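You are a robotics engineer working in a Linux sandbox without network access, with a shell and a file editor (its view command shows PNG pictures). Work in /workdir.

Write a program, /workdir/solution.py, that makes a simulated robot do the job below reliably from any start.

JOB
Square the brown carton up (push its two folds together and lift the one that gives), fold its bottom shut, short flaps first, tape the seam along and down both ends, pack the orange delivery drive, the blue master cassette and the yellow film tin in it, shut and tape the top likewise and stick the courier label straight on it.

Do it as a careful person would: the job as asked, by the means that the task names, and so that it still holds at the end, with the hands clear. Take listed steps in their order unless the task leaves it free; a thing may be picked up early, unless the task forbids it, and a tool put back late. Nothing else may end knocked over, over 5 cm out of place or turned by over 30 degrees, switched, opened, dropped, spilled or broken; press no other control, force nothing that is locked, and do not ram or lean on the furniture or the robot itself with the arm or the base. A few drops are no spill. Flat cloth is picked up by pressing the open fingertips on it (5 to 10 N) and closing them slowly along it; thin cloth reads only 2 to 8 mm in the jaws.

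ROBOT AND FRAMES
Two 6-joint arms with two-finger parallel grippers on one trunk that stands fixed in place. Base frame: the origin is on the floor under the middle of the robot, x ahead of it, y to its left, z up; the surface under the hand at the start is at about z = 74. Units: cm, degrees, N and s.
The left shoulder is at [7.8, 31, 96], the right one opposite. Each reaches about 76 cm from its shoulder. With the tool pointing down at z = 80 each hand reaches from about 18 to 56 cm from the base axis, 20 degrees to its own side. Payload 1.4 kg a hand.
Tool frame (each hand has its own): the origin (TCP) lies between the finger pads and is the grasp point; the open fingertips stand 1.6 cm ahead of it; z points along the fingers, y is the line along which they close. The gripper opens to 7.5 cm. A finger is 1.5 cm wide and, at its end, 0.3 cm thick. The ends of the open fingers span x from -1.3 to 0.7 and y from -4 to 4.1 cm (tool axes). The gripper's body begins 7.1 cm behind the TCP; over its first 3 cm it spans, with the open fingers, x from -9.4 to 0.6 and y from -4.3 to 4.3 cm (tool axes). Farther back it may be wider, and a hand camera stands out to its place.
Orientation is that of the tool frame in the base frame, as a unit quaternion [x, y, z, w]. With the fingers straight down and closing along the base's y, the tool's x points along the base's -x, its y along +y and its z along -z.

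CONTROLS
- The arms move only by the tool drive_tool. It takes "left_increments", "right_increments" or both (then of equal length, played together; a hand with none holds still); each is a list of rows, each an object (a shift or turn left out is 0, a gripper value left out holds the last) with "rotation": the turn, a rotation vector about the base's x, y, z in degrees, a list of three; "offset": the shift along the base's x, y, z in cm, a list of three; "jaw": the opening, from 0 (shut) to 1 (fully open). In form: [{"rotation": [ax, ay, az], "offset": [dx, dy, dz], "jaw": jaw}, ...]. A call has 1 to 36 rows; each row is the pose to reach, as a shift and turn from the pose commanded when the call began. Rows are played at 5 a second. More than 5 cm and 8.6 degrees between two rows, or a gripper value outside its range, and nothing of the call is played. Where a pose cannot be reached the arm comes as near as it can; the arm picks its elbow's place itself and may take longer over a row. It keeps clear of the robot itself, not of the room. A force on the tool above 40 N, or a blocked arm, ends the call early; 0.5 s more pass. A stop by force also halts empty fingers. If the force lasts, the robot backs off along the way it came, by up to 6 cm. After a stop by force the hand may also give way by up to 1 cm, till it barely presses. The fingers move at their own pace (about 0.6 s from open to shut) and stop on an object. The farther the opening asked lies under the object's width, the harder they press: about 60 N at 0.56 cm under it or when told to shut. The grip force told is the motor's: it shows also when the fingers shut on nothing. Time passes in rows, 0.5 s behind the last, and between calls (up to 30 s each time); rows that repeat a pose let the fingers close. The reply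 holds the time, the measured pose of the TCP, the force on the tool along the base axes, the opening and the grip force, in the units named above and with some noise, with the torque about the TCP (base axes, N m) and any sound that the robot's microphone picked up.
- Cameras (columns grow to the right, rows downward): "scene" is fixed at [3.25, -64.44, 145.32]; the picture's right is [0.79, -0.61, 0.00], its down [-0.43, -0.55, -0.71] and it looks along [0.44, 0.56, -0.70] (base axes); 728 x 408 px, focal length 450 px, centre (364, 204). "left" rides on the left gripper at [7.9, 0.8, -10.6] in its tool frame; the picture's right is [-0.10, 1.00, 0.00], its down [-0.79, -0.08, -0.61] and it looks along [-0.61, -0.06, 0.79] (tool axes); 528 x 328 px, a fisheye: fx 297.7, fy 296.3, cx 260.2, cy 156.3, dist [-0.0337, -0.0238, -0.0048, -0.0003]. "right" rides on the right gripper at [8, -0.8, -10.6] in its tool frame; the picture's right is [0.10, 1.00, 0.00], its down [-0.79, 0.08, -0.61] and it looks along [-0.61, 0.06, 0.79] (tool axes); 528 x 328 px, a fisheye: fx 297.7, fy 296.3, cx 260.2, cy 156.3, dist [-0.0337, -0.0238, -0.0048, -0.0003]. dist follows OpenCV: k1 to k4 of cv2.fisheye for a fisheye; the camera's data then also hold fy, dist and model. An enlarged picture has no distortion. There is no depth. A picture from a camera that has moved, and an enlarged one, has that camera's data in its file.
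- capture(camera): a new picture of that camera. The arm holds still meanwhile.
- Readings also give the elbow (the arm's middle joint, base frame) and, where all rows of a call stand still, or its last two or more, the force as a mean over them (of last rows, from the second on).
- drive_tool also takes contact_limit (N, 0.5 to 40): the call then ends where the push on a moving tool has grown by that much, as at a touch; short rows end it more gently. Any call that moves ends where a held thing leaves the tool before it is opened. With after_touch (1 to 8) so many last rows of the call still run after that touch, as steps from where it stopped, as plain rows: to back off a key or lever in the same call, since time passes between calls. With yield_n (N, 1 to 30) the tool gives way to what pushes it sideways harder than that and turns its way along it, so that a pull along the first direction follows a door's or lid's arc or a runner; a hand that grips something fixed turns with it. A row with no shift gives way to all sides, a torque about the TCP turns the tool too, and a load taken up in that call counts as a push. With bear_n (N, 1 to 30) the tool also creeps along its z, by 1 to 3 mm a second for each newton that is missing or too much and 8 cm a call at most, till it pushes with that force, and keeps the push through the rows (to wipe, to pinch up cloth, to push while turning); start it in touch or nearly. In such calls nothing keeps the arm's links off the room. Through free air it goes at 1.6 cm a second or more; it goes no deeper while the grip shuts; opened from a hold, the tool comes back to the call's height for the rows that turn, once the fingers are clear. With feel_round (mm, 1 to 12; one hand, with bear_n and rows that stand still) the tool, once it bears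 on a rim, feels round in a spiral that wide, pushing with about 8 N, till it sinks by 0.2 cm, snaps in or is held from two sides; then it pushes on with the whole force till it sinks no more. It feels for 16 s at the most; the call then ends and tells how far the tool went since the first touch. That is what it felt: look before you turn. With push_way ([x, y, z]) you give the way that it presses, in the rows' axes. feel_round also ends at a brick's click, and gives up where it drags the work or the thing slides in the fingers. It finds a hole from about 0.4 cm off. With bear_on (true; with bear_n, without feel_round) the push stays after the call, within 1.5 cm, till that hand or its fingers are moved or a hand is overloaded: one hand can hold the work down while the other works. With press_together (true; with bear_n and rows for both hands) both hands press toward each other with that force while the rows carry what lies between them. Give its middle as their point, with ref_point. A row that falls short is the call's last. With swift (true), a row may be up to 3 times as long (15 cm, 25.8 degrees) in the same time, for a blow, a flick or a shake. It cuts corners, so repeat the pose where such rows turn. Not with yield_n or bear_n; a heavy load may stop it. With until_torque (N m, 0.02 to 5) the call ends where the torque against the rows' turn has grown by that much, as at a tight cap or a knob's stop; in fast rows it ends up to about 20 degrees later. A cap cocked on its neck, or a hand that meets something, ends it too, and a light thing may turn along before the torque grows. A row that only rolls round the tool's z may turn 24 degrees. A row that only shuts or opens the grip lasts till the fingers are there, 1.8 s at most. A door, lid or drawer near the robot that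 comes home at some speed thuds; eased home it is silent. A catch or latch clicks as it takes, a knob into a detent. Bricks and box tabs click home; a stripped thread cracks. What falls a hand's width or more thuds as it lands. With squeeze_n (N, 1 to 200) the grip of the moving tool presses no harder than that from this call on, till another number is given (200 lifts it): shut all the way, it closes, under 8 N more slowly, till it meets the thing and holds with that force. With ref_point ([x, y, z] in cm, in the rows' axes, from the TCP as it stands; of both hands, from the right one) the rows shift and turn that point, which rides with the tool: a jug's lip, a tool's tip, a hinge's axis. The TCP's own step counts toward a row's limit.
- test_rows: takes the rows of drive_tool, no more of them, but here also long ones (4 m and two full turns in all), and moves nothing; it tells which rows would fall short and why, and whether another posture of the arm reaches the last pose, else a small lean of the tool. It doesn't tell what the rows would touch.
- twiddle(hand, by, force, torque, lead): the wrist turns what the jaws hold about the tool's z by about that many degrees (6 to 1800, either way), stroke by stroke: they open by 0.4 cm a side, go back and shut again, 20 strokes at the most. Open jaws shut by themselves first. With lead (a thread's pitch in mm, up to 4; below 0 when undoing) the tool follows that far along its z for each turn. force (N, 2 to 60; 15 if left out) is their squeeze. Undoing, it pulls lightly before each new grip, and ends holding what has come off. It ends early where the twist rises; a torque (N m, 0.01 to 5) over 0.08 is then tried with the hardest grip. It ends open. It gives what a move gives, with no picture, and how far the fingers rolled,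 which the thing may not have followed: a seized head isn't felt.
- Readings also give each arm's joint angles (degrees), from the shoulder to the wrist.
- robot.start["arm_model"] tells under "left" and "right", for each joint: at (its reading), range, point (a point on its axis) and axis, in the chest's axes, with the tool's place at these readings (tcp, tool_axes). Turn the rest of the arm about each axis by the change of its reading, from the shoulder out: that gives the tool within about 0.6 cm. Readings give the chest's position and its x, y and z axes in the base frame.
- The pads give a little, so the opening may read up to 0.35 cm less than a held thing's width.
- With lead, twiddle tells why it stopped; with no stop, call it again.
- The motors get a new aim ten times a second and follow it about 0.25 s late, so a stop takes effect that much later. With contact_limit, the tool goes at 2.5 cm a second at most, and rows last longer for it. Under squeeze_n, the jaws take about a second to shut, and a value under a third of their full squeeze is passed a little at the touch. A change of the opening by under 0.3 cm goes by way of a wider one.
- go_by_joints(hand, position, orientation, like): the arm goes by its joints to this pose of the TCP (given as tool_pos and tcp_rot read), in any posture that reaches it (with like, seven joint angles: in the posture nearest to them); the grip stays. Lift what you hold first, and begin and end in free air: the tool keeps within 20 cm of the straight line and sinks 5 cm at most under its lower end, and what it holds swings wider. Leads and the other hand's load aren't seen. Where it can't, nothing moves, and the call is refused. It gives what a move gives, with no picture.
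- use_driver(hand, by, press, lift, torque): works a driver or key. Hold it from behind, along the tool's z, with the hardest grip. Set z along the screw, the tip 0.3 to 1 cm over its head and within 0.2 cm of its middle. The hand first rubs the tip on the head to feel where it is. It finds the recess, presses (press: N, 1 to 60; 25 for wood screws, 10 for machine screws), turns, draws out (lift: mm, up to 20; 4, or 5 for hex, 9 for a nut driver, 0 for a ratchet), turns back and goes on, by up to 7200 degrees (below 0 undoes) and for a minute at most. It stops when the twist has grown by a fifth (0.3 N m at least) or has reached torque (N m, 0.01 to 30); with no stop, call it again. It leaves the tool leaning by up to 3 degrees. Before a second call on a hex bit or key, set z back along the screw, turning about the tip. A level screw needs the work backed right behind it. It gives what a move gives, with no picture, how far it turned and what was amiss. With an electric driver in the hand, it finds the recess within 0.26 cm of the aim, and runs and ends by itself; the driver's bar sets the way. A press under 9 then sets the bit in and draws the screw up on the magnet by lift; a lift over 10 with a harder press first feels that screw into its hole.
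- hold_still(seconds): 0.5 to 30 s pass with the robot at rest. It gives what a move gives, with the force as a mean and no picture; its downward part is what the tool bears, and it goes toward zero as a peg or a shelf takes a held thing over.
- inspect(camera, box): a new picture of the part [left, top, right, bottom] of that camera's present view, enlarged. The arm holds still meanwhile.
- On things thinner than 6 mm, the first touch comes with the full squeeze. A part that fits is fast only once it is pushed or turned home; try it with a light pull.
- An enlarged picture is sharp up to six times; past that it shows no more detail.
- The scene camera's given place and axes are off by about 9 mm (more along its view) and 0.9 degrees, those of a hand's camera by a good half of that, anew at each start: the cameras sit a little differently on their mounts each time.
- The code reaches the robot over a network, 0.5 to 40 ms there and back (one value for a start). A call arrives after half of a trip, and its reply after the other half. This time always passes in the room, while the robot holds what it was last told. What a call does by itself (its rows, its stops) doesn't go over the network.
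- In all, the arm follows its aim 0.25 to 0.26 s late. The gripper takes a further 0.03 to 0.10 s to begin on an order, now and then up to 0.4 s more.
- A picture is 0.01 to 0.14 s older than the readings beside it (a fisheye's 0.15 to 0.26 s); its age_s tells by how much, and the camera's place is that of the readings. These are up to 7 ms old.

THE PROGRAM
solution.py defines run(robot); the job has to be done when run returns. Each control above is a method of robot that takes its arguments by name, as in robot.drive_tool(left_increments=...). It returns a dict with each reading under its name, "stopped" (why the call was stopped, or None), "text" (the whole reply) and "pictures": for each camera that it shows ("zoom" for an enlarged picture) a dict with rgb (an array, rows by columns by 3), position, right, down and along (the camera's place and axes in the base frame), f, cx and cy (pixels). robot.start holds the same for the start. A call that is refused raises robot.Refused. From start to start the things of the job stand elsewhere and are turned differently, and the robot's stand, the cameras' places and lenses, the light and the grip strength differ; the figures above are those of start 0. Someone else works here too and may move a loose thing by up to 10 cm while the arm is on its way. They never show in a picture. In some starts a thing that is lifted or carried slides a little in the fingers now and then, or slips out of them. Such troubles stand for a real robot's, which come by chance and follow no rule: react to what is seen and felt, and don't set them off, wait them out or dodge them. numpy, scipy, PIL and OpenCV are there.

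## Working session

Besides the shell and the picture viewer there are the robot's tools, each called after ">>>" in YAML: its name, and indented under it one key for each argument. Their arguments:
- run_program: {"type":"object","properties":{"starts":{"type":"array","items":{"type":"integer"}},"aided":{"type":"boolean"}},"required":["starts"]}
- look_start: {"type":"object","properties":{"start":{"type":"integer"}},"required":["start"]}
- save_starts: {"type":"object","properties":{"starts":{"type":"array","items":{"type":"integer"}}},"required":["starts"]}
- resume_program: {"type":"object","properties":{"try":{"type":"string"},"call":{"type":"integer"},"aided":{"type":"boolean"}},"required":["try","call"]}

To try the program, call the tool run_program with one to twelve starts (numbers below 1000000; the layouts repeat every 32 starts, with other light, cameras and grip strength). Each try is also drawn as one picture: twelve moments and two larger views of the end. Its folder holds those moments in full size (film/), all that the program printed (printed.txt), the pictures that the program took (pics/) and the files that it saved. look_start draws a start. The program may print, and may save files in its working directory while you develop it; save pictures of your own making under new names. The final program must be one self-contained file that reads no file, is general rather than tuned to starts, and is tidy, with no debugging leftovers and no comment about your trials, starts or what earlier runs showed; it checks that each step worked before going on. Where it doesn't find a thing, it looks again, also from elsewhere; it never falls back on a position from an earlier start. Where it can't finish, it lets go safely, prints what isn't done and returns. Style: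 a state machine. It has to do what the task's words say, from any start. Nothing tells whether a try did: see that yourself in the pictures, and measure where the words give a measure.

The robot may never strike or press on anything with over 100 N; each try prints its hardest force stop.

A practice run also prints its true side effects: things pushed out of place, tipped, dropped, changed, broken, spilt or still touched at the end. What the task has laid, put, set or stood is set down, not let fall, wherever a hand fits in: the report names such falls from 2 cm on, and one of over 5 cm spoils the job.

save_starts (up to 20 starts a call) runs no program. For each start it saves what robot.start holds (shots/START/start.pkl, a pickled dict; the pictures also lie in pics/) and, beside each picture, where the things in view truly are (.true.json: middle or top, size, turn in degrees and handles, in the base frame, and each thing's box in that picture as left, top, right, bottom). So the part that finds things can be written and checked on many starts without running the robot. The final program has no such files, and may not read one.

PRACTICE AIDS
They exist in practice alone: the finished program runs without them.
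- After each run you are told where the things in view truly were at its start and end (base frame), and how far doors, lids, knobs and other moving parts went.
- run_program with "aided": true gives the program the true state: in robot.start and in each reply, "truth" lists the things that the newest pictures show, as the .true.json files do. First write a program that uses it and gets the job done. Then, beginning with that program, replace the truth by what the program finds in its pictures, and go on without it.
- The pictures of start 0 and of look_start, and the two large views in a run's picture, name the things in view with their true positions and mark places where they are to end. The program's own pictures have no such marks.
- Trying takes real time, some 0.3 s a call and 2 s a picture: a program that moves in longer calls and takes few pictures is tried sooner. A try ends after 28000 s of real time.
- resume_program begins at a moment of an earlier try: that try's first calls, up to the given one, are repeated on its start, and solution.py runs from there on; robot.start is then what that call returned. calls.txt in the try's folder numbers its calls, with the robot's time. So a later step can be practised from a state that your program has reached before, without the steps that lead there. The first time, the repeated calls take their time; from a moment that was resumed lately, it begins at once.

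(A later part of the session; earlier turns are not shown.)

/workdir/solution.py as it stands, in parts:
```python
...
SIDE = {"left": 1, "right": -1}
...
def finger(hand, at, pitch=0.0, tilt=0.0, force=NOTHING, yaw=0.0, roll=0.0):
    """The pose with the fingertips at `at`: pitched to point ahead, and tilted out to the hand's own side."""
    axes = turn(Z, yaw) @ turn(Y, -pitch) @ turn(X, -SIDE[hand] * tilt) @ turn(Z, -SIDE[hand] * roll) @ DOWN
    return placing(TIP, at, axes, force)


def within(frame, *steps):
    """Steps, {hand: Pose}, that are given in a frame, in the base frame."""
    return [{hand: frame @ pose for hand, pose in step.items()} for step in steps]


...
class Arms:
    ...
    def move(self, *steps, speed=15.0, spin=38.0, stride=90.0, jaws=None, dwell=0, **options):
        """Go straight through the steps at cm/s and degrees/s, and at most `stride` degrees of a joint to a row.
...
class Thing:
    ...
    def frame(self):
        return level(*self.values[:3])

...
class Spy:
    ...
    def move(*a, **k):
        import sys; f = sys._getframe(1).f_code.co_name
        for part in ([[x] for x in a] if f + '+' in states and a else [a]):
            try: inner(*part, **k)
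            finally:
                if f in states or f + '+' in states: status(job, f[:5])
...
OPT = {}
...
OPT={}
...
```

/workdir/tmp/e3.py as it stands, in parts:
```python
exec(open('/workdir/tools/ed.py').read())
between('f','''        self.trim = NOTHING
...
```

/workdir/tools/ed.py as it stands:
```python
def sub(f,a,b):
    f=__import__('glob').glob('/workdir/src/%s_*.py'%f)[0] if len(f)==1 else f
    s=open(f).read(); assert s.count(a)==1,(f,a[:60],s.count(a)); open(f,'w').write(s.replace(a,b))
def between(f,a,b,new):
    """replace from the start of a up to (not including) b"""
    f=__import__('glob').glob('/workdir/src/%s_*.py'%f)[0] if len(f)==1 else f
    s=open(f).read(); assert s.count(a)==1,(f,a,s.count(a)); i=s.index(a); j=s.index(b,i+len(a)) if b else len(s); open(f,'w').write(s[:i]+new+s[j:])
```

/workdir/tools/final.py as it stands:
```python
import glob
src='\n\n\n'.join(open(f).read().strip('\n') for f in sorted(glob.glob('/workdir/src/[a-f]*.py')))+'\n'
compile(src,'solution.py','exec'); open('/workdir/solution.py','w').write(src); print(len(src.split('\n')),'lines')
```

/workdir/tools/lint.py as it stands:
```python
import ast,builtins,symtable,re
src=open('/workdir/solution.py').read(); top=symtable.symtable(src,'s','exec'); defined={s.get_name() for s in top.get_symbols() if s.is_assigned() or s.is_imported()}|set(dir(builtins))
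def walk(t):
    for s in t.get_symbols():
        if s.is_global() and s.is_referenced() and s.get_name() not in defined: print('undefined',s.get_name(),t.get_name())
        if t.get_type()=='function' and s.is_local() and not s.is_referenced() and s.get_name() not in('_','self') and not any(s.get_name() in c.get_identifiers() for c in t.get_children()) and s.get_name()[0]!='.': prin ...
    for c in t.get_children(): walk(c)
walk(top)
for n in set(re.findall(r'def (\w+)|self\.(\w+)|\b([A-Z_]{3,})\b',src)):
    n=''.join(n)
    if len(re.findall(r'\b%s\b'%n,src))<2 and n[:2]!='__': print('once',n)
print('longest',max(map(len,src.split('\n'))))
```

```bash
cd /workdir && sed -n 496,960p src/f_job.py
```

```text
    @staticmethod
    def clasping(frame, corner=48.0, stagger=4.4):
        """Steps that push the lying, slanted carton square by its short bottom flaps and clasp it with staggered fingertips."""
        def step(angle, gap=0.0, push=0.0, tilt=-3):
            c, s, _ = spoke(angle)
            up, out = vec(0, -c, s), vec(0, s, c)
            left = vec(-7.5, 10, 0.35) + (9.9 - stagger) * up + (0.55 + gap) * out
            edge = vec(-8.2, -10, 0.35) + 12.7 * up - 0.35 * out
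            right = edge - (0, gap + (1.1 if tilt < 20 else 0.2), 2.8)
            force = push / s * unit(left - (edge if tilt < 20 else right))
            return {"left": finger("left", left, 30, 35 + 0.62 * (angle - 48), -force - push * max(c, 0) * Z),
                    "right": finger("right", right, 30, tilt, force)}

        return [within(frame, step(corner, 3.5)),
                within(frame, step(corner), *(step(angle, 0, 4) for angle in np.linspace(corner, 98, 5)), step(96, 0, 4.2, 65))]

    def stand_up(self):
        """Lift the carton by its short bottom flaps, so that it swings bottom up, and crease them to hold it square."""
        carton, arms = self.carton, self.arms
        frame = carton.frame @ Pose(R=turn(Z, -90))
        stagger = np.interp(carton.values[3], (40, 56), (5.2, 3.0))  # more of it would skew the carton the other way
        near, clasp = self.clasping(frame, carton.values[3], stagger)
        self.pilot.go(near[0], dict.fromkeys(HANDS, 0))
        arms.move(*clasp, speed=4)
        begin = Pose((arms.tip("left") + arms.tip("right")) / 2, frame.R)
        first = begin.inv() @ arms.tip("left")
        last = np.linalg.norm(first) * unit(vec(-0.44 * stagger, 10, 0))
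        end = level(*self.flat_place.p[:2], 0, 21.2)

        def holding(left, pitch, tilt=65, push=4.2, press=0.0):
            return {hand: finger(hand, side * left, pitch, tilt, -side * push * unit(left) - press * Z) for hand, side in SIDE.items()}

        high = end.shifted(vec(-3.5, 0, 1.8))
        lift = [within(begin.toward(high, share), holding(np.linalg.norm(first) * unit(first + (last - first) * share ** 2),
                                                          30 - 15 * share))[0] for share in (0, 0.3, 0.6, 0.85, 1)]
        arms.move(*lift, speed=6, dwell=3)
        crease = within(end, holding(last, 15))
        for inward, lower, tilt, push, press in ((0, 0.8, 62, 8, 0), (1.2, 1.2, 57, 9, 0), (2.2, 2.5, 49, 7, 3),
                                                 (3.0, 3.3, 41, 4, 5), (3.5, 4.8, 33, 1, 5)):
            crease += within(end.shifted(-lower * Z), holding(last - inward * Y, 15, tilt, push, press))
        arms.move(*crease, speed=4)
        arms.move(*within(end, holding(last + 5 * Y, 15, 30, 0)), speed=6)
        fallen, carton.values = carton.values, vec(*end.p[:2], 97, 95)
        carton.lying, carton.short = False, carton.CREASED
        try:
            self.eyes.locate(carton)
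        except Trouble:
            carton.lying, carton.short, carton.values = True, 0, fallen
            raise
        return self.true_up

    def true_up(self):
        """See to it that the carton stands nearly square, and where both hands reach its ends."""
        carton = self.carton
        for _ in range(3):
            self.swing(level(*self.flat_place.p[:2], 92), (5.0, 14.0))
            if carton.values[3] < 112:
                return self.short_flaps
            self.push_corners()
            self.eyes.locate(carton)
        raise Trouble("the carton does not stand square")

    def push_corners(self):
        """Push the skewed carton's sharp corners together, each between open fingertips, till far past square."""
        carton = self.carton
        x, y, yaw, corner = carton.values
        diagonal = turn(Z, yaw) @ (carton.LENGTH * X + carton.WIDTH * spoke(180 - corner))
        begin = level(x, y, wrap(heading(diagonal) - 90, 180), carton.waist + 2)
        end, half = level(*self.flat_place.p[:2], 28, carton.waist + 2), np.linalg.norm(diagonal) / 2

        def plan(hand, pitch, tilt, roll):
            return [{hand: frame @ finger(hand, SIDE[hand] * out * Y, pitch, tilt, -SIDE[hand] * push * Y, roll=roll)}
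                    for frame, out, push in ((begin, half + 4, 0), (begin, half - 0.5, 1), (end, 7.8, 5), (end, 13, 0), (end, 16, 0))]

        beside, *steps = self.pilot.pair(plan, self.pilot.solids(carton), 3.4, pitch=(15, 25, 35), tilt=(55, 45, 35), roll=(90, -90))
        self.pilot.go(beside, dict.fromkeys(HANDS, 3.4))
        self.arms.move(*steps, speed=5)
        carton.values[:] = *end.p[:2], 97, 100

    # ---- flaps

    def facing(self, yaw, height=0.0):
        """The standing carton's frame, by whichever end heads nearer to `yaw`."""
        x, y, own = self.carton.values[:3]
        return level(x, y, yaw + wrap(own - yaw, 180), height)

    def fold(self, steps, stops, speed, slack=3.5):
        """Fold a flap with each hand. At the stops the fingertips must have kept up, or they go back the way they came."""
        arms = self.arms
        self.pilot.go(steps[0], dict.fromkeys(HANDS, 0))
        for first, last in zip((0, *stops), stops):
            arms.move(*steps[first + 1:last + 1], speed=speed)
            if arms.lag() > slack:
                arms.move(*({hand: pose.shifted(NOTHING) for hand, pose in step.items()} for step in steps[last::-1]), speed=speed)
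                raise Trouble("a flap did not fold")

    def spread_flaps(self):
        """Ease the long flaps apart, since the short ones catch on a long flap that leans in."""
        carton = self.carton
        if carton.long:
            return self.long_flaps
        self.swing(level(*self.flat_place.p[:2], 80), (15.0, 35.0))
        frame = self.facing(80, carton.lid + 4.9)

        def plan(pitch, tilt):
            return [{hand: finger(hand, frame @ (side * y * Y + z * Z), pitch, tilt, side * push * frame.R[:, 1]) for hand, side in SIDE.items()}
                    for y, z, push in ((4, 4, 0), (4, 0, 0), (5.8, 0, 0), (7.3, 0, 3), (5.8, 0, 0), (4.5, 0, 0), (4.5, 4, 0))]

        over, *steps = self.pilot.steps(plan, self.pilot.solids(carton), pitch=(15, 25, 35), tilt=(30, 22, 38))
        self.pilot.go(over, dict.fromkeys(HANDS, 0))
        self.arms.move(*steps, speed=6)
        self.eyes.locate(carton)
        return self.short_flaps if carton.floored else self.true_up

    def short_flaps(self):
        """Bend the short flaps far in, so that they spring back level; one hand folds while the other steadies the carton."""
        carton = self.carton
        frame = self.facing(90, carton.waist + carton.SHORT_HINGE) @ Pose(R=turn(Z, -90))
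        stagger = np.interp(carton.values[3], (60, 85, 95, 120), (-2.4, 0, 0, 2.4))  # staggered fingertips push the carton square

        def plan(hand, pitch, tilt):
            def on(angle, push=0.0, gap=0.0, lower=0.0):
                c, s, _ = spoke(angle)
                normal = vec(0, c, s)
                aside = SIDE[hand] * stagger * np.interp(angle, (45, 85), (1, 0)) * X
                reach = np.interp(angle, (0, 34, 51), (4.4, 4.7, 5.6)) - lower
                at = vec(-1.2, 10.17 - reach * s, reach * c) + (0.4 + gap) * normal - aside
                tilts = (tilt if carton.floored else tilt + 20, tilt, 18, 7)
                return either(hand, at, pitch, np.interp(angle, (0, 28, 90, 155), tilts), push * (aside / 10 - normal))

            fold = [on(angle, min(0.25 * angle, 5.5)) for angle in np.linspace(0, 120, 8)]
            bend, wait, gap = [on(138, 5.5), on(156, 6), on(156, 6), on(138, 4), on(120, 2.5)], [on(120, 4)] * 5, 3 + abs(stagger) / 2
            if hand == "left":
                steps = [on(0, 0, gap), *fold[:6], *fold[5:6] * 8, *fold[6:], *bend, *wait]
            else:
                on_wall = [on(0, push, off, 5.4) for push, off in ((0, gap), (0, 0), (3, 0), (3, 0), (3, 0), (1.5, 0), (0, 0), (0, 2))]
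                steps = [*on_wall, on(0, 0, 2), *fold, *wait, *bend]
            return within(frame, *steps, on(95), on(75), on(75, 0, 9))

        steps = self.pilot.pair(plan, self.pilot.solids(carton), tilt=(40, 30, 20), pitch=(16, 20))
        self.fold(steps, (4, 12, 18, 23), 6)
        self.arms.move(*steps[24:], speed=6)
        carton.short = 88
        self.eyes.locate(carton)
        return self.long_flaps

    def carry(self, *way):
        """Take the standing carton between two fingertips, one on each long side, and their middle through the frames."""
        def plan(hand, pitch, tilt):
            def at(frame, push=4.0, gap=0.0):
                return within(frame, either(hand, (7.1 + gap) * Y, pitch, tilt, -push * Y))[0]

            return [at(way[0], 0, 3), at(way[0], 0), *map(at, way), at(way[-1], 0), at(way[-1], 0, 3.5)]

        for tilts in ((60, 55, 50), (44, 38, 32)):  # the steeper the fingers, the less they hold
            beside, *steps = self.pilot.pair(plan, self.pilot.solids(self.carton), pitch=(15, 25, 35, 45, 55), tilt=tilts)
            if min(map(self.pilot.margin, steps)) > -0.3:
                break
        self.pilot.go(beside, dict.fromkeys(HANDS, 0))
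        self.arms.move(*steps, speed=5)

    def swing(self, place, tolerance=(2.0, 6.0)):
        """Slide the standing carton round to a place."""
        carton = self.carton
        for _ in range(4):
            begin = self.facing(heading(place.R[:, 0]))
            if (begin.gap(place) < tolerance).all():
                return
            if carton.long:
                self.carry(*(begin.toward(place, share).shifted(3.8 * Z) for share in (0, 0.5, 1)))
            else:
                self.tow(begin, place)
            carton.values[:3] = *place.p[:2], heading(place.R[:, 0])
            self.eyes.locate(carton)
            tolerance = 1.25 * np.array(tolerance)
        raise Trouble("the carton did not slide to its place")

    def tow(self, begin, place):
        """Pinch an open long flap and draw the carton by it."""
        arms, least = self.arms, wrap(heading(place.R[:, 0]) - heading(begin.R[:, 0]))

        def plan(hand, side, back, lean, pitch, angle):
            hold = Pose((0, side * 6.67, self.carton.lid + 4.4), turn(Z, back) @ turn(Y, -lean) @ DOWN)
            way = [Pose(begin.toward(place, share).p, turn(Z, share * angle) @ begin.R) @ hold for share in np.linspace(0, 1, 7)]
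            first, last = (Pose(pose.p + 5 * Z, turn(spoke(self.pilot.outward(hand, pose.p) - 90), pitch) @ pose.R)
                           for pose in (way[0], way[-1]))
            return [{hand: pose} for pose in (first, *way, last)]

        steps = self.pilot.steps(plan, self.pilot.solids(self.carton), hand=("right", "left"), side=(1, -1), back=(0, 180),
                                 lean=(0, 15, -15, 30, -30), pitch=(10, 25), angle=(least, least - math.copysign(180, least)))
        (hand,) = steps[0]
        self.pilot.park(OTHER[hand])
        self.pilot.go(steps[0], {hand: 4.5})
        arms.move(steps[1], speed=6)
        arms.move(jaws={hand: 0})
        arms.move(*steps[2:-1], spin=30, speed=10)
        arms.move(jaws={hand: 3.5})
        arms.move(steps[-1], speed=8)

    def long_flaps(self):
        """Fold both long flaps down and leave the left hand's open fingers across the seam."""
        carton, arms = self.carton, self.arms
        self.swing(self.tape_place)
        lid = self.facing(0, carton.lid)

        def plan(hand, pitch, tilt, x):
            def on(angle, gap=0.0):
                c, s, _ = spoke(angle)
                normal = vec(0, c, s)
                at = vec(x, 6.67 - 5.4 * s, 5.4 * c - 0.18) + (0.4 + gap) * normal
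                return either(hand, at, pitch, tilt - angle * 20 / 90, -min(0.3 * angle, 7.5) * normal)
            return within(lid, on(0, 2.5), *(on(angle) for angle in (0, 10, 25, 40, 55, 70, 80, 90)))

        steps = self.pilot.pair(plan, self.pilot.solids(carton), pitch=(15, 25, 35, 45, 55), tilt=(48,), x=(0, -2, -4))
        self.fold(steps, (5, 8), 4, 6.0 if carton.long else 3.5)
        if any((lid.inv() @ arms.tip(hand))[2] > 1.8 for hand in HANDS):
            raise Trouble("the long flaps did not go down")
        carton.long = 90

        def spread(y, z, press=0.0):
            return {"left": finger("left", (-4.3, y, z), 33, 0, -press * Z)}

        keep = finger("right", lid.inv() @ arms.tip("right"), 10, 52, -8.5 * Z)
        arms.move(*within(lid, {"left": finger("left", (-2, 4.3, 7.5), 35, 20), "right": keep}))
        arms.move(*within(lid, spread(1.8, 6.5)), jaws={"left": 3.6})
        arms.move(*within(lid, spread(1.3, 4), spread(0.1, 2.5, 5), spread(-0.3, 0.5, 8), spread(-0.1, 0.5, 22)), speed=4)
        arms.move(*within(lid, {"right": finger("right", (0, -10, 6), 10, 52)}))
        return self.take_gun

    # ---- taping

    def slide_gun(self, goal):
        """Slide the gun round over the table by its handle."""
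        gun, hold = self.gun, Gun.SLIDING_HOLD
        self.grasp_gun(hold, 3.0)
        self.arms.move(*({"right": gun.frame.toward(goal, share) @ hold} for share in np.linspace(0, 1, 6)))
        gun.values[:] = *goal.p[:2], heading(goal.R[:, 0])
        self.leave("right")
        self.eyes.locate(gun, ["right"])

    def grasp_gun(self, hold, borne):
        gun, to_tool = self.gun, hold.inv()
        _, grasp = self.come_to(gun, "right", lambda: within(gun.frame, {"right": hold.shifted(9 * Z)}, {"right": hold}), 6)
        self.arms.move(grasp, speed=8)
        self.grip("right", gun, 2.2, np.column_stack([to_tool @ [(0, 0, 2.9), Gun.ROLLER, (-17.5, -2.5, 2.9)], (6.0, 3.0, 2.0)]))
        self.arms.load["right"] = (borne, to_tool @ Gun.MIDDLE)

    def take_gun(self):
        """Take the gun with the camera on the roller's side."""
        arms = self.arms
        self.eyes.locate(self.gun, ["right"])
        self.turn_gun()
        self.grasp_gun(Gun.TAPING_HOLD, Gun.WEIGHT)
        hold = arms.aim["right"]
        arms.move({"right": hold.shifted(Z)}, {"right": hold.shifted(9 * Z)}, speed=8)
        return self.tape

    def tape(self):
        """Roll tape up the far end, along the seam and down the near end, and tip the gun to cut it."""
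        carton, arms, pilot = self.carton, self.arms, self.pilot
        lid = self.facing(0, carton.lid)
        taper, bare = Taper(arms, lid), self.eyes.look(["left"])
        pilot.go(taper.far_steps()[0])
        arms.move(taper.far_steps()[1], speed=6)
        taper.sight(*bare, *self.eyes.look(["left"]))
        self.far_end_heard = taper.up_far_end()
        taper.begin_seam()
        carton.taped = True

        def aside(yaw, pitch):
            return within(lid, {"left": finger("left", (0, 17, 7), pitch, 0, yaw=yaw)})

        arms.move(*within(lid, *({"left": finger("left", at, pitch)} for at, pitch in (((-5, 0, 0.5), 33), ((-6, 2, 3), 40), ((-6, 9, 3), 40)))), speed=8)
        arms.move(*pilot.steps(aside, pilot.solids(), yaw=(-30, -15, 0), pitch=(35, 45)))
        taper.finish_seam()

        def steady(**values):
            return [{**left, **right} for right in [{}] + taper.near_steps() for left in taper.steadying(**values)]

        steadying = pilot.steps(steady, x=(1, 3, -1, 5), yaw=(0, -20, 20), tilt=(35, 28, 42))[:3]
        pilot.go(steadying[0], {"left": 0})
        arms.move(*steadying[1:], speed=6)
        taper.down_near_end()
        arms.move(*steadying[::-1], speed=10)
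        return self.lay_gun_down

    def lay_gun_down(self):
        self.put_back("right")
        return self.check_tape

    def check_tape(self):
        """Look for gaps in the tape, along the seam and down both ends, and feel whether it holds the flaps down."""
        carton, eyes = self.carton, self.eyes
        views = eyes.locate(carton)
        lid = self.facing(0, carton.lid)
        far, near = (lid @ Pose(R=turn(Z, yaw)) @ Pose(10.35 * X, turn(Y, 90)) for yaw in (0, 180))
        views += eyes.lookout({"right": far @ (15 * Z)}, 7, aside=90, lean=0) + eyes.lookout({"left": near.p}, 7, lean=30)
        stretches = (eyes.tape_contrast(views, lid, range(-9, 10)), eyes.tape_contrast(views, near, (1, 2, 3)),
                     np.nan_to_num(eyes.tape_contrast(views, far, (1, 2, 3))) + self.far_end_heard)
        if self.feel(carton.lid + 1.2):
            carton.taped = False
            raise Trouble("the tape does not hold the flaps")
        if any((np.maximum(contrast[1:], contrast[:-1]) < 0.12).any() for contrast in stretches):
            self.mended[carton.floored] += 1
            if self.mended[carton.floored] < 3:
                return self.long_flaps
            print("Not done: the tape seems to have a gap.")
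        return self.take_label if carton.floored else self.turn_over

    def feel(self, height):
        """Tells whether the left fingertips meet a long flap on their way down to a height."""
        def plan(pitch):
            return within(self.facing(0, height), *({"left": finger("left", (0, 3, z), pitch)} for z in (6, 0)))

        over, down = self.pilot.steps(plan, pitch=(15, 25, 35))
        self.pilot.go(over, {"left": 0})
        self.arms.move(down, speed=6, dwell=1)
        push = self.arms.push("left")
        self.arms.move(over)
        return push[2] < -4.5

    # ---- turning over and packing

    def turn_over(self):
        """Lift the carton by the long flaps that it stands on, so that it swings round, and set it on its bottom."""
        carton, others = self.carton, self.pilot.solids(self.carton)
        self.swing(self.tape_place, (3.0, 12.0))
        begin, swept = self.facing(0), slab(range(0, 19, 2), (-8, 0, 8), [5])
        frame = max((level(*begin.p[:2], yaw) for yaw in (0, -10, -20, -30)), key=lambda f: min(others.distance(f @ swept).min(), 0))
        way = ((-2.8, 3.8), (-1.5, 7), (0, 11), (-2, 13.7), (-2, 16.5), (0, 19.7), (2.8, 19.7), (2.8, 12.7))
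        self.carry(begin @ Pose((-2.8, 0, 3.8)), *(frame @ Pose((x, 0, z)) for x, z in way))
        carton.floored, carton.taped, carton.short, carton.long = True, False, 0, 0
        self.eyes.locate(carton)
        if self.feel(carton.lid + carton.FLAP - 2.3):
            carton.floored, carton.taped, carton.short, carton.long = False, True, 90, 90
            raise Trouble("the carton did not swing round")
        return self.pack

    def lowering(self, item, frame):
        """Steps that take an item into the carton, the hand leaning to keep its camera and wrist off the flaps."""
        end = np.sign(item.place)
        x = end * max(abs(item.place), 2.5)
        return within(frame, *({"left": finger("left", (x, -1.1, z), -12 if item.layer else -17, -11 * end, yaw=90 + 90 * end)}
                               for z in (20, 6 + item.layer, 2.1 + item.layer)))

    def pack(self):
        """Put the next item into the carton."""
        carton, arms, pilot, item = self.carton, self.arms, self.pilot, self.unpacked[0]
        self.swing(self.pack_place, (3.0, 10.0))
        pilot.park("right")
        self.eyes.locate(item, ["left"])
        self.make_handy(item, [carton.frame @ slab((-13, 13), (-9.5, 9.5), (0, 9))])
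        frame = self.facing(heading(self.pack_place.R[:, 0]))
        over, low, down = self.lowering(item, frame)
        offset = max(2.5 - abs(item.place), 0)

        def plan(yaw, lean):
            return within(item.frame @ Pose(R=turn(Z, yaw)), *({"left": finger("left", (-offset, 0, z), -lean)} for z in (5, 0.45)))

        above, grasp = self.come_to(item, "left", lambda: pilot.steps(
            plan, pilot.solids(item), OPENING, yaw=range(0, 360, 45 if item.round else 180),
            lean=np.arange(12 if item.layer else 17, -4, -2.5)), OPENING)
        arms.move(grasp, speed=6)
        self.grip("left", item, item.width, [(side * (item.length / 2 - 3) - offset, 0, 1.0, 2.5) for side in (1, -1)], 30)
        arms.move(above, speed=8)
        pilot.go(over)
        arms.move(low, speed=10)
        arms.move(down, speed=4)
        self.let_go("left", 1.2)
        arms.move(low, over, speed=10)
        return self.look_inside

    def look_inside(self):
        """See whether the item lies in the carton; if not, it is fetched again."""
        item, frame = self.unpacked[0], self.facing(heading(self.pack_place.R[:, 0]))
        self.pilot.go(self.lowering(item, frame)[0], {"left": OPENING})
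        (view,) = self.eyes.look(["left"])
        colour = "vivid orange" if item.colour == "orange" else item.colour  # the card round it is a dull orange
        if view.area(colour, frame.shifted((2.7 + item.layer) * Z), 18, 11) > 0.12 * item.length * item.width:
            self.unpacked.remove(item)
            item.values = None
        else:
            item.tumbled()
        self.eyes.locate(self.carton)
        return self.pack if self.unpacked else self.spread_flaps

    # ---- label, and tidying up

    def take_label(self):
        """Pinch the label's free end and peel it off the feeder."""
        arms, pilot, feeder = self.arms, self.pilot, self.feeder
        self.swing(self.tape_place, (4.0, 10.0))
        self.eyes.locate(feeder, ["left"])
        nip = next(self.nips)

        def plan(pitch, tilt):
            return within(feeder.frame, *({"left": finger("left", (x, 0, z), pitch, tilt, roll=-90)}
                                          for x, z in ((-8, 8.1), (nip, 7.7), (-6.8, 9), (-11, 14))))

        choice, _ = pilot.choose(plan, pilot.solids(feeder), 3.4, pitch=(65, 60, 55), tilt=(10, 20, 30, 40, 0))
        before, edge, *away = plan(**choice)
        self.label_tilt, self.label_skew = choice["tilt"], 0.0
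        pilot.go(before, {"left": 3.4})
        arms.move(edge, speed=5)
        try:
            arms.move(jaws={"left": 0})
        except Trouble:  # the upper finger has met the feeder's edge
            if arms.width("left") > 0.3:
                raise
        arms.move(*away, speed=4)
        (behind,) = self.eyes.look(["left"])
        pilot.cargo["left"] = np.array([(0, 0, z, 4.0) for z in (4, 8)])
        pilot.go(self.offering(-2, -4.5, 8))
        label = Pose(arms.tip("left"), self.facing(0).R @ turn(Y, 30)) @ Pose(3.9 * X)
        match, skew = self.eyes.find_label(self.eyes.lookout({"right": label.p}, 7, lean=0), label)
        if match < 0.25 and behind.area("pale", feeder.frame @ Pose((0.9, 0, 7.5)), 5, 5) > 10:
            pilot.cargo["left"] = np.empty((0, 4))
            raise Trouble("the label stayed on its feeder")
        if match > 0.3 and abs(skew) > 7:  # it has turned in the fingers
            self.label_skew = 0.7 * skew
        return self.stick_label

    def offering(self, x, y, z):
        """The step that holds the label, sloping down along the seam, at a place over the lid."""
        pose = finger("left", (x, y, z), 64, self.label_tilt, yaw=-self.label_skew, roll=-90)
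        return {"left": self.facing(0, self.carton.lid) @ pose}

    def stick_label(self):
        """Lay the label's far end on the lid, hold it there with the right hand, slip the left one out and press it on."""
        arms, pilot, left = self.arms, self.pilot, self.offering

        def right(x, z, press=0.0):
            return {"right": self.facing(0, self.carton.lid) @ finger("right", (x, 0, z), 35, 0, -press * Z, yaw=65)}

        arms.move(left(-2, 0, 8))
        arms.move(left(-2, 0, 4.5), left(-3.1, 0, 1.6), speed=3)
        pilot.cargo["left"] = np.zeros((1, 4))
        pilot.go(right(4, 4), {"right": 0})
        pilot.cargo["left"] = np.empty((0, 4))
        arms.move(right(4, 0.3), right(4, 0.3, 8), speed=5)
        arms.move(left(-3.1, 0, 1.8), jaws={"left": 1.1}, dwell=3)
        arms.move(left(-5.4, 0, 2.2), left(-8, 0, 2.5), left(-10, 0, 5), speed=4)
        pilot.park("left")
        arms.move(right(4, 0.3), right(4, 3), right(-3, 3), right(-3, 0.3), right(-3, 0.3, 8), right(-3, 0.3), right(-3, 5), speed=5)
        return self.check_label

    def check_label(self):
        views = self.eyes.locate(self.carton)
        match, skew = max(self.eyes.find_label([view], self.facing(0, self.carton.lid)) for view in views)
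        if match < 0.25 or abs(skew) > 8:
            print("Not done: the label does not lie straight on the lid.")
        return self.tidy

    def tidy(self):
        """Slide the gun back to where it lay and take the hands away."""
        self.eyes.locate(self.gun, ["right"])
        if (self.gun.frame.gap(self.gun_home) > (2.5, 12)).any():
            self.slide_gun(self.gun_home)
        self.pilot.park()
        return None


def run(robot):
    Job(robot).run()
```

```bash
cd /workdir && python3 - <<'E'
exec(open('tools/ed.py').read())
sub('f','''        arms.move(*within(lid, *({"left": finger("left", at, pitch)} for at, pitch in (((-5, 0, 0.5), 33), ((-6, 2, 3), 40), ((-6, 9, 3), 40)))), speed=8)
''','''        off_seam = (((-5, 0, 0.5), 33), ((-6, 2, 3), 40), ((-6, 9, 3), 40))
        arms.move(*within(lid, *({"left": finger("left", at, pitch)} for at, pitch in off_seam)), speed=8)
''')
sub('f','''            return [{hand: finger(hand, frame @ (side * y * Y + z * Z), pitch, tilt, side * push * frame.R[:, 1]) for hand, side in SIDE.items()}
''','''            return [{hand: finger(hand, frame @ (side * y * Y + z * Z), pitch, tilt, side * push * frame.R[:, 1])
                     for hand, side in SIDE.items()}
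''')
E
python3 tools/final.py && python3 tools/lint.py | grep -v unused; sed -n 1,40p solution.py; grep -n "print(\|open(\|OPT\|truth" solution.py
```

```text
2095 lines
once INTER_NEAREST
once BORDER_CONSTANT
longest 140
"""Set up a flat carton, tape its bottom, pack three things in it, tape its top and label it.

Job is the state machine; Arms, Pilot, Eyes and Taper serve it. Units are cm, degrees, N and s.
"""

import collections
import contextlib
import itertools
import math
import re

import cv2
import numpy as np
from scipy.spatial import ConvexHull
from scipy.spatial.transform import Rotation

# ---------------------------------------------------------------- geometry

X, Y, Z = np.eye(3)
NOTHING = np.zeros(3)
DOWN = np.diag([-1.0, 1.0, -1.0])
TIP = np.array([-0.3, 0.0, 1.6])  # the end of the shut fingers, in the tool frame
SIDE = {"left": 1, "right": -1}
HANDS = tuple(SIDE)
OTHER = {"left": "right", "right": "left"}
TABLE = 74.0
OPENING = 7.5


class Trouble(Exception):
    """A step did not do what it was meant to do."""


def vec(*values):
    return np.array(values, float)


def unit(v):
    return np.asarray(v, float) / np.linalg.norm(v)

1292:                print(f"{state.__name__}: {trouble}")
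1295:                    print(f"Not done: {state.__name__} and the steps after it.")
1321:                print(f"recover: {trouble}")
1937:            print("Not done: the tape seems to have a gap.")
2081:            print("Not done: the label does not lie straight on the lid.")
```

View /workdir/runs/085_start151/film.png

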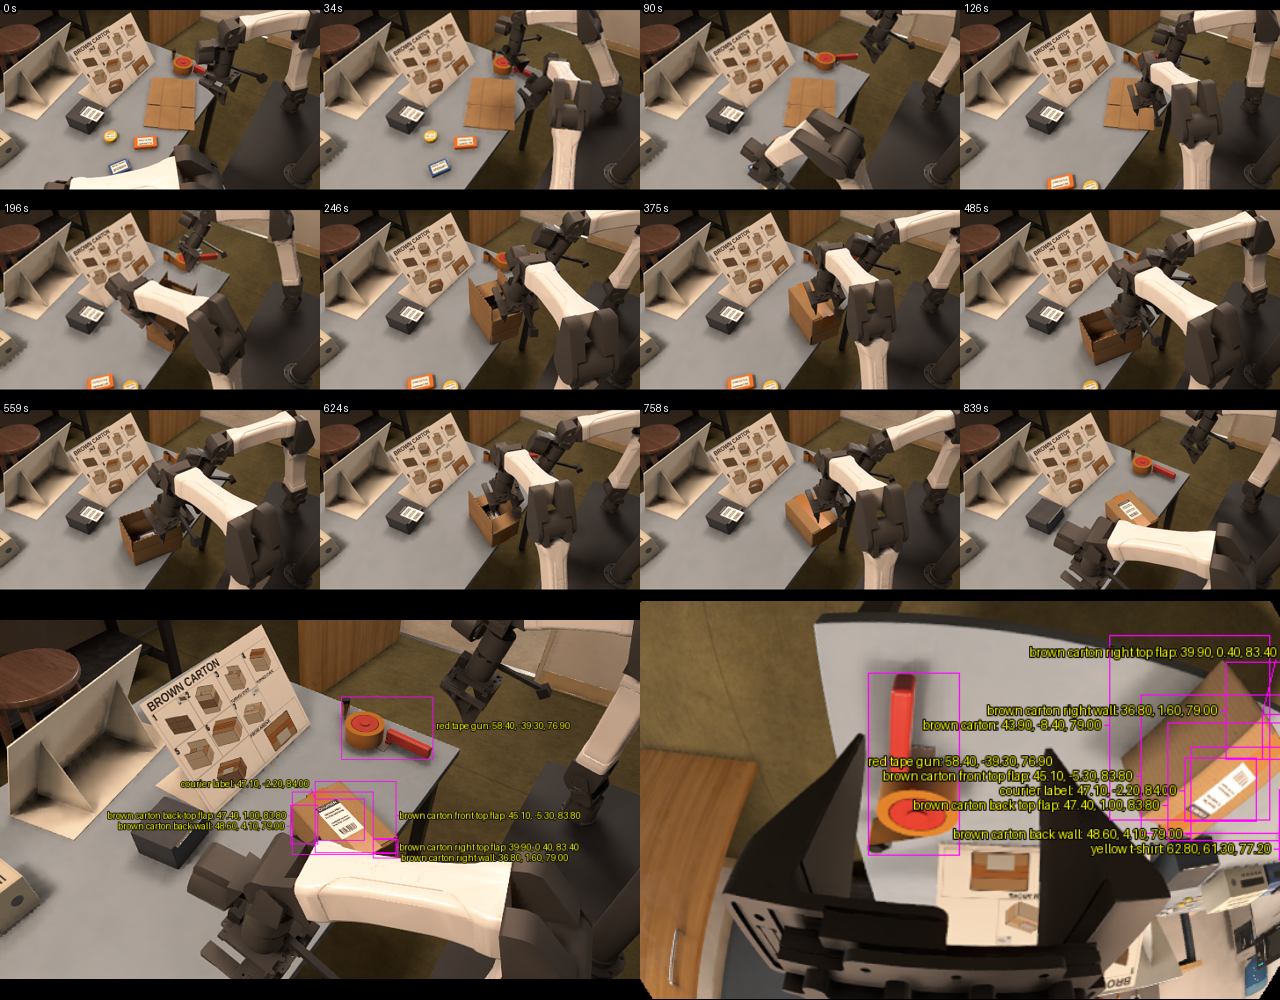

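```bash
cd /workdir && python3 tools/final.py && cp solution.py old/final_086.py && rm -rf old/src_086 && cp -r src old/src_086 && grep -c "OPT\|Spy" solution.py; df -h /workdir | tail -1
```

```text
2095 lines
0
/dev/vda        252G   14G   68G  17% /
```

>>> run_program:
  starts: [224,225,226,227,228,229,230,231,232,233,234,235]

```text
start 224: the program ran to its end; ended at 865 s after 589 calls; force stops 0; side effects: none; picture: runs/086_start224/film.png
truly, at the start (base frame, cm): brown carton middle [39.5, -16.2, 74.2], turned -121.0 degrees; orange delivery drive middle [34.5, 9.1, 75.0], turned -132.0 degrees; brown carton inside top [35.9, -14.0, 80.8], turned -121.0 degrees; blue master cassette middle [55.0, -1.7, 74.8], turned 68.0 degrees; yellow film tin middle [45.7, 2.4, 75.0], turned -41.0 degrees; courier label middle [58.1, 12.9, 81.5], turned -97.0 degrees; brown carton back wall middle [32.8, -27.3, 75.0], turned to 178.0 degrees (shut 90.0, open 0.0); brown carton back bottom flap middle [25.9, -23.1, 75.0], turned to 0.0 degrees (shut 90.0, open 0.0); brown carton front bottom flap middle [32.6, -12.0, 74.2], turned to 0.0 degrees (shut 90.0, open 0.0); yellow t-shirt middle [47.8, 56.3, 77.2], its own corners (two of the hem, then the upper outer ends) [[45.4, 53.6, 74.1], [46.4, 59.4, 74.1], [44.9, 65.4, 74.1], [52.4, 51.6, 74.1]], the middle of its top edge [49.0, 58.0, 79.8], 20% lying open; brown carton right wall middle [31.0, -30.4, 74.4], turned to 2.0 degrees (shut 90.0, open 0.0); brown carton left wall middle [41.3, -13.2, 74.8], turned to 2.0 degrees (shut 90.0, open 0.0); brown carton right bottom flap middle [24.4, -26.4, 74.4], turned to -0.0 degrees (shut 90.0, open 0.0); brown carton back top flap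 middle [39.8, -31.5, 75.0], turned to 0.0 degrees (shut 90.0, open 0.0); brown carton left bottom flap middle [34.7, -9.2, 74.8], turned to 0.0 degrees (shut 90.0, open 0.0); brown carton front top flap middle [46.5, -20.4, 74.2], turned to 0.0 degrees (shut 90.0, open 0.0)
truly, at the end (base frame, cm): brown carton middle [46.1, 1.8, 79.0], turned -26.0 degrees; courier label middle [44.6, -4.5, 84.0], turned -116.0 degrees; red tape gun middle [42.0, -44.0, 76.9], turned 7.0 degrees; yellow t-shirt middle [47.8, 56.3, 77.2], its own corners (two of the hem, then the upper outer ends) [[45.4, 53.6, 74.1], [46.4, 59.4, 74.1], [44.9, 65.4, 74.1], [52.4, 51.6, 74.1]], the middle of its top edge [49.0, 58.0, 79.8], 20% lying open; brown carton back wall middle [40.8, -10.4, 79.0], turned to 93.0 degrees (shut 90.0, open 0.0); brown carton back top flap middle [42.3, -7.4, 83.8], turned to 90.2 degrees (shut 90.0, open 0.0); brown carton back bottom flap middle [42.3, -7.4, 74.2], turned to 90.0 degrees (shut 90.0, open 0.0); brown carton left top flap middle [37.4, -1.1, 83.4], turned to 90.0 degrees (shut 90.0, open 0.0); brown carton right wall middle [52.6, -8.8, 79.0], turned to 87.0 degrees (shut 90.0, open 0.0); brown carton front top flap middle [44.7, -1.1, 83.8], turned to 90.3 degrees (shut 90.0, open 0.0); brown carton left wall middle [34.3, 0.2, 79.0], turned to 87.0 degrees (shut 90.0, open 0.0); label feeder middle [61.4, 12.5, 77.7], turned -97.0 degrees; carton leaflet middle [72.9, -21.5, 87.3], turned -90.0 degrees
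truly, parts that move: brown carton back wall turns from 90 (shut) to 0 (open) degrees: 178 at the start, 67.3 to 178 on the way, 93 at the end; brown carton back bottom flap turns from 90 (shut) to 0 (open) degrees: 0 at the start, -1.6 to 90.6 on the way, 90 at the end; brown carton front bottom flap turns from 90 (shut) to 0 (open) degrees: 0 at the start, -2.9 to 90.5 on the way, 90.1 at the end; brown carton right wall turns from 90 (shut) to 0 (open) degrees: 2 at the start, 2 to 112.7 on the way, 87 at the end; brown carton left wall turns from 90 (shut) to 0 (open) degrees: 2 at the start, 2 to 112.7 on the way, 87 at the end; brown carton right bottom flap turns from 90 (shut) to 0 (open) degrees: -0 at the start, -0 to 157.5 on the way, 89.8 at the end; brown carton back top flap turns from 90 (shut) to 0 (open) degrees: 0 at the start, -1.5 to 90.4 on the way, 90.2 at the end; brown carton left bottom flap turns from 90 (shut) to 0 (open) degrees: 0 at the start, 0 to 159.7 on the way, 89.6 at the end

start 225: the program ran to its end; ended at 833 s after 575 calls; force stops 0; side effects: none; picture: runs/086_start225/film.png
truly, at the start (base frame, cm): brown carton middle [38.0, -11.9, 74.2], turned -103.0 degrees; orange delivery drive middle [31.9, 6.8, 75.0], turned -97.0 degrees; brown carton inside top [33.9, -11.0, 80.8], turned -103.0 degrees; blue master cassette middle [43.5, 7.5, 74.8], turned 37.0 degrees; yellow film tin middle [38.3, 23.0, 75.0], turned -98.0 degrees; courier label middle [58.1, 11.6, 81.5], turned -97.0 degrees; brown carton left bottom flap middle [31.2, -6.8, 74.8], turned to 0.0 degrees (shut 90.0, open 0.0); brown carton front bottom flap middle [30.0, -10.1, 74.2], turned to 0.0 degrees (shut 90.0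, open 0.0); brown carton left wall middle [38.7, -8.5, 74.8], turned to 2.0 degrees (shut 90.0, open 0.0); brown carton back bottom flap middle [27.2, -22.8, 75.0], turned to 0.0 degrees (shut 90.0, open 0.0); brown carton back wall middle [35.1, -24.6, 75.0], turned to 178.0 degrees (shut 90.0, open 0.0); brown carton left top flap middle [46.3, -10.2, 74.8], turned to 0.0 degrees (shut 90.0, open 0.0); brown carton right bottom flap middle [26.8, -26.3, 74.4], turned to -0.0 degrees (shut 90.0, open 0.0); brown carton front top flap middle [45.9, -13.7, 74.2], turned to 0.0 degrees (shut 90.0, open 0.0); brown carton right wall middle [34.3, -28.0, 74.4], turned to 2.0 degrees (shut 90.0, open 0.0); brown carton back top flap middle [43.1, -26.4, 75.0], turned to 0.0 degrees (shut 90.0, open 0.0)
truly, at the end (base frame, cm): brown carton middle [45.6, 1.8, 79.0], turned -26.0 degrees; courier label middle [43.9, -4.7, 84.0], turned -117.0 degrees; red tape gun middle [44.3, -42.5, 76.9], turned 3.0 degrees; brown carton back wall middle [40.3, -10.4, 79.0], turned to 93.0 degrees (shut 90.0, open 0.0); yellow t-shirt middle [47.8, 56.3, 77.2], its own corners (two of the hem, then the upper outer ends) [[45.4, 53.6, 74.1], [46.4, 59.4, 74.1], [44.9, 65.4, 74.1], [52.4, 51.6, 74.1]], the middle of its top edge [49.0, 58.0, 79.8], 20% lying open; brown carton back top flap middle [41.8, -7.5, 83.8], turned to 90.2 degrees (shut 90.0, open 0.0); brown carton left top flap middle [36.9, -1.1, 83.4], turned to 90.0 degrees (shut 90.0, open 0.0); brown carton right wall middle [52.1, -8.9, 79.0], turned to 87.0 degrees (shut 90.0, open 0.0); brown carton front top flap middle [44.2, -1.2, 83.8], turned to 90.3 degrees (shut 90.0, open 0.0); brown carton left wall middle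 [33.8, 0.2, 79.0], turned to 87.0 degrees (shut 90.0, open 0.0); label feeder middle [61.4, 11.2, 77.7], turned -97.0 degrees; carton leaflet middle [72.9, -21.5, 87.3], turned -90.0 degrees
truly, parts that move: brown carton left bottom flap turns from 90 (shut) to 0 (open) degrees: 0 at the start, 0 to 159.5 on the way, 89.6 at the end; brown carton front bottom flap turns from 90 (shut) to 0 (open) degrees: 0 at the start, -2.2 to 90.6 on the way, 90.2 at the end; brown carton left wall turns from 90 (shut) to 0 (open) degrees: 2 at the start, 2 to 113.1 on the way, 87 at the end; brown carton back bottom flap turns from 90 (shut) to 0 (open) degrees: 0 at the start, -4.1 to 90.6 on the way, 90 at the end; brown carton back wall turns from 90 (shut) to 0 (open) degrees: 178 at the start, 66.9 to 178 on the way, 93 at the end; brown carton left top flap turns from 90 (shut) to 0 (open) degrees: 0 at the start, 0 to 159.3 on the way, 90 at the end; brown carton right bottom flap turns from 90 (shut) to 0 (open) degrees: -0 at the start, -0 to 157.1 on the way, 89.8 at the end; brown carton front top flap turns from 90 (shut) to 0 (open) degrees: 0 at the start, -1.4 to 90.4 on the way, 90.3 at the end

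start 226: the program ran to its end; ended at 842 s after 594 calls; force stops 0; side effects: none; picture: runs/086_start226/film.png
truly, at the start (base frame, cm): brown carton middle [39.4, -21.0, 74.2], turned -83.0 degrees; orange delivery drive middle [31.7, -2.7, 75.0], turned -84.0 degrees; brown carton inside top [35.2, -21.5, 80.8], turned -83.0 degrees; blue master cassette middle [40.3, -2.5, 74.8], turned -101.0 degrees; yellow film tin middle [49.2, -4.3, 75.0], turned 149.0 degrees; courier label middle [57.5, 8.2, 81.5], turned -79.0 degrees; brown carton back bottom flap middle [32.8, -34.9, 75.0], turned to 0.0 degrees (shut 90.0, open 0.0); brown carton back wall middle [40.9, -33.9, 75.0], turned to 178.0 degrees (shut 90.0, open 0.0); brown carton front bottom flap middle [31.3, -22.0, 74.2], turned to 0.0 degrees (shut 90.0, open 0.0); brown carton left bottom flap middle [31.3, -18.4, 74.8], turned to 0.0 degrees (shut 90.0, open 0.0); brown carton back top flap middle [49.0, -33.0, 75.0], turned to 0.0 degrees (shut 90.0, open 0.0); brown carton left wall middle [39.0, -17.5, 74.8], turned to 2.0 degrees (shut 90.0, open 0.0); yellow t-shirt middle [47.8, 46.3, 77.2], its own corners (two of the hem, then the upper outer ends) [[45.4, 43.6, 74.1], [46.4, 49.4, 74.1], [44.9, 55.4, 74.1], [52.4, 41.6, 74.1]], the middle of its top edge [49.0, 48.0, 79.8], 20% lying open; brown carton front top flap middle [47.5, -20.1, 74.2], turned to 0.0 degrees (shut 90.0, open 0.0); brown carton left top flap middle [46.7, -16.6, 74.8], turned to 0.0 degrees (shut 90.0, open 0.0); red tape gun middle [42.5, -56.6, 76.9], turned 2.0 degrees
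truly, at the end (base frame, cm): brown carton middle [46.6, 0.0, 79.0], turned -27.0 degrees; courier label middle [44.6, -6.5, 84.0], turned -117.0 degrees; yellow t-shirt middle [47.8, 46.3, 77.2], its own corners (two of the hem, then the upper outer ends) [[45.4, 43.6, 74.1], [46.4, 49.4, 74.1], [44.9, 55.4, 74.1], [52.4, 41.6, 74.1]], the middle of its top edge [49.0, 48.0, 79.8], 20% lying open; brown carton back wall middle [41.2, -12.2, 79.0], turned to 93.0 degrees (shut 90.0, open 0.0); brown carton back top flap middle [42.7, -9.3, 83.8], turned to 90.2 degrees (shut 90.0, open 0.0); red tape gun middle [42.3, -57.1, 76.9], turned 3.0 degrees; brown carton left top flap middle [37.9, -2.9, 83.4], turned to 90.0 degrees (shut 90.0, open 0.0); brown carton back bottom flap middle [42.7, -9.3, 74.2], turned to 90.0 degrees (shut 90.0, open 0.0); brown carton right wall middle [53.0, -10.7, 79.0], turned to 87.0 degrees (shut 90.0, open 0.0); brown carton front top flap middle [45.1, -3.0, 83.8], turned to 90.3 degrees (shut 90.0, open 0.0); brown carton left wall middle [34.8, -1.5, 79.0], turned to 87.0 degrees (shut 90.0, open 0.0); carton leaflet middle [71.7, -25.0, 87.3], turned -88.0 degrees; label feeder middle [60.8, 8.8, 77.7], turned -79.0 degrees
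truly, parts that move: brown carton back bottom flap turns from 90 (shut) to 0 (open) degrees: 0 at the start, -1.5 to 90.7 on the way, 90 at the end; brown carton back wall turns from 90 (shut) to 0 (open) degrees: 178 at the start, 67.7 to 178 on the way, 93 at the end; brown carton front bottom flap turns from 90 (shut) to 0 (open) degrees: 0 at the start, -1.5 to 90.6 on the way, 90.2 at the end; brown carton left bottom flap turns from 90 (shut) to 0 (open) degrees: 0 at the start, 0 to 158.8 on the way, 89.8 at the end; brown carton back top flap turns from 90 (shut) to 0 (open) degrees: 0 at the start, -1.5 to 90.4 on the way, 90.2 at the end; brown carton left wall turns from 90 (shut) to 0 (open) degrees: 2 at the start, 2 to 112.3 on the way, 87 at the end; brown carton front top flap turns from 90 (shut) to 0 (open) degrees: 0 at the start, -1.4 to 90.4 on the way, 90.3 at the end; brown carton left top flap turns from 90 (shut) to 0 (open) degrees: 0 at the start, 0 to 159.3 on the way, 90 at the end

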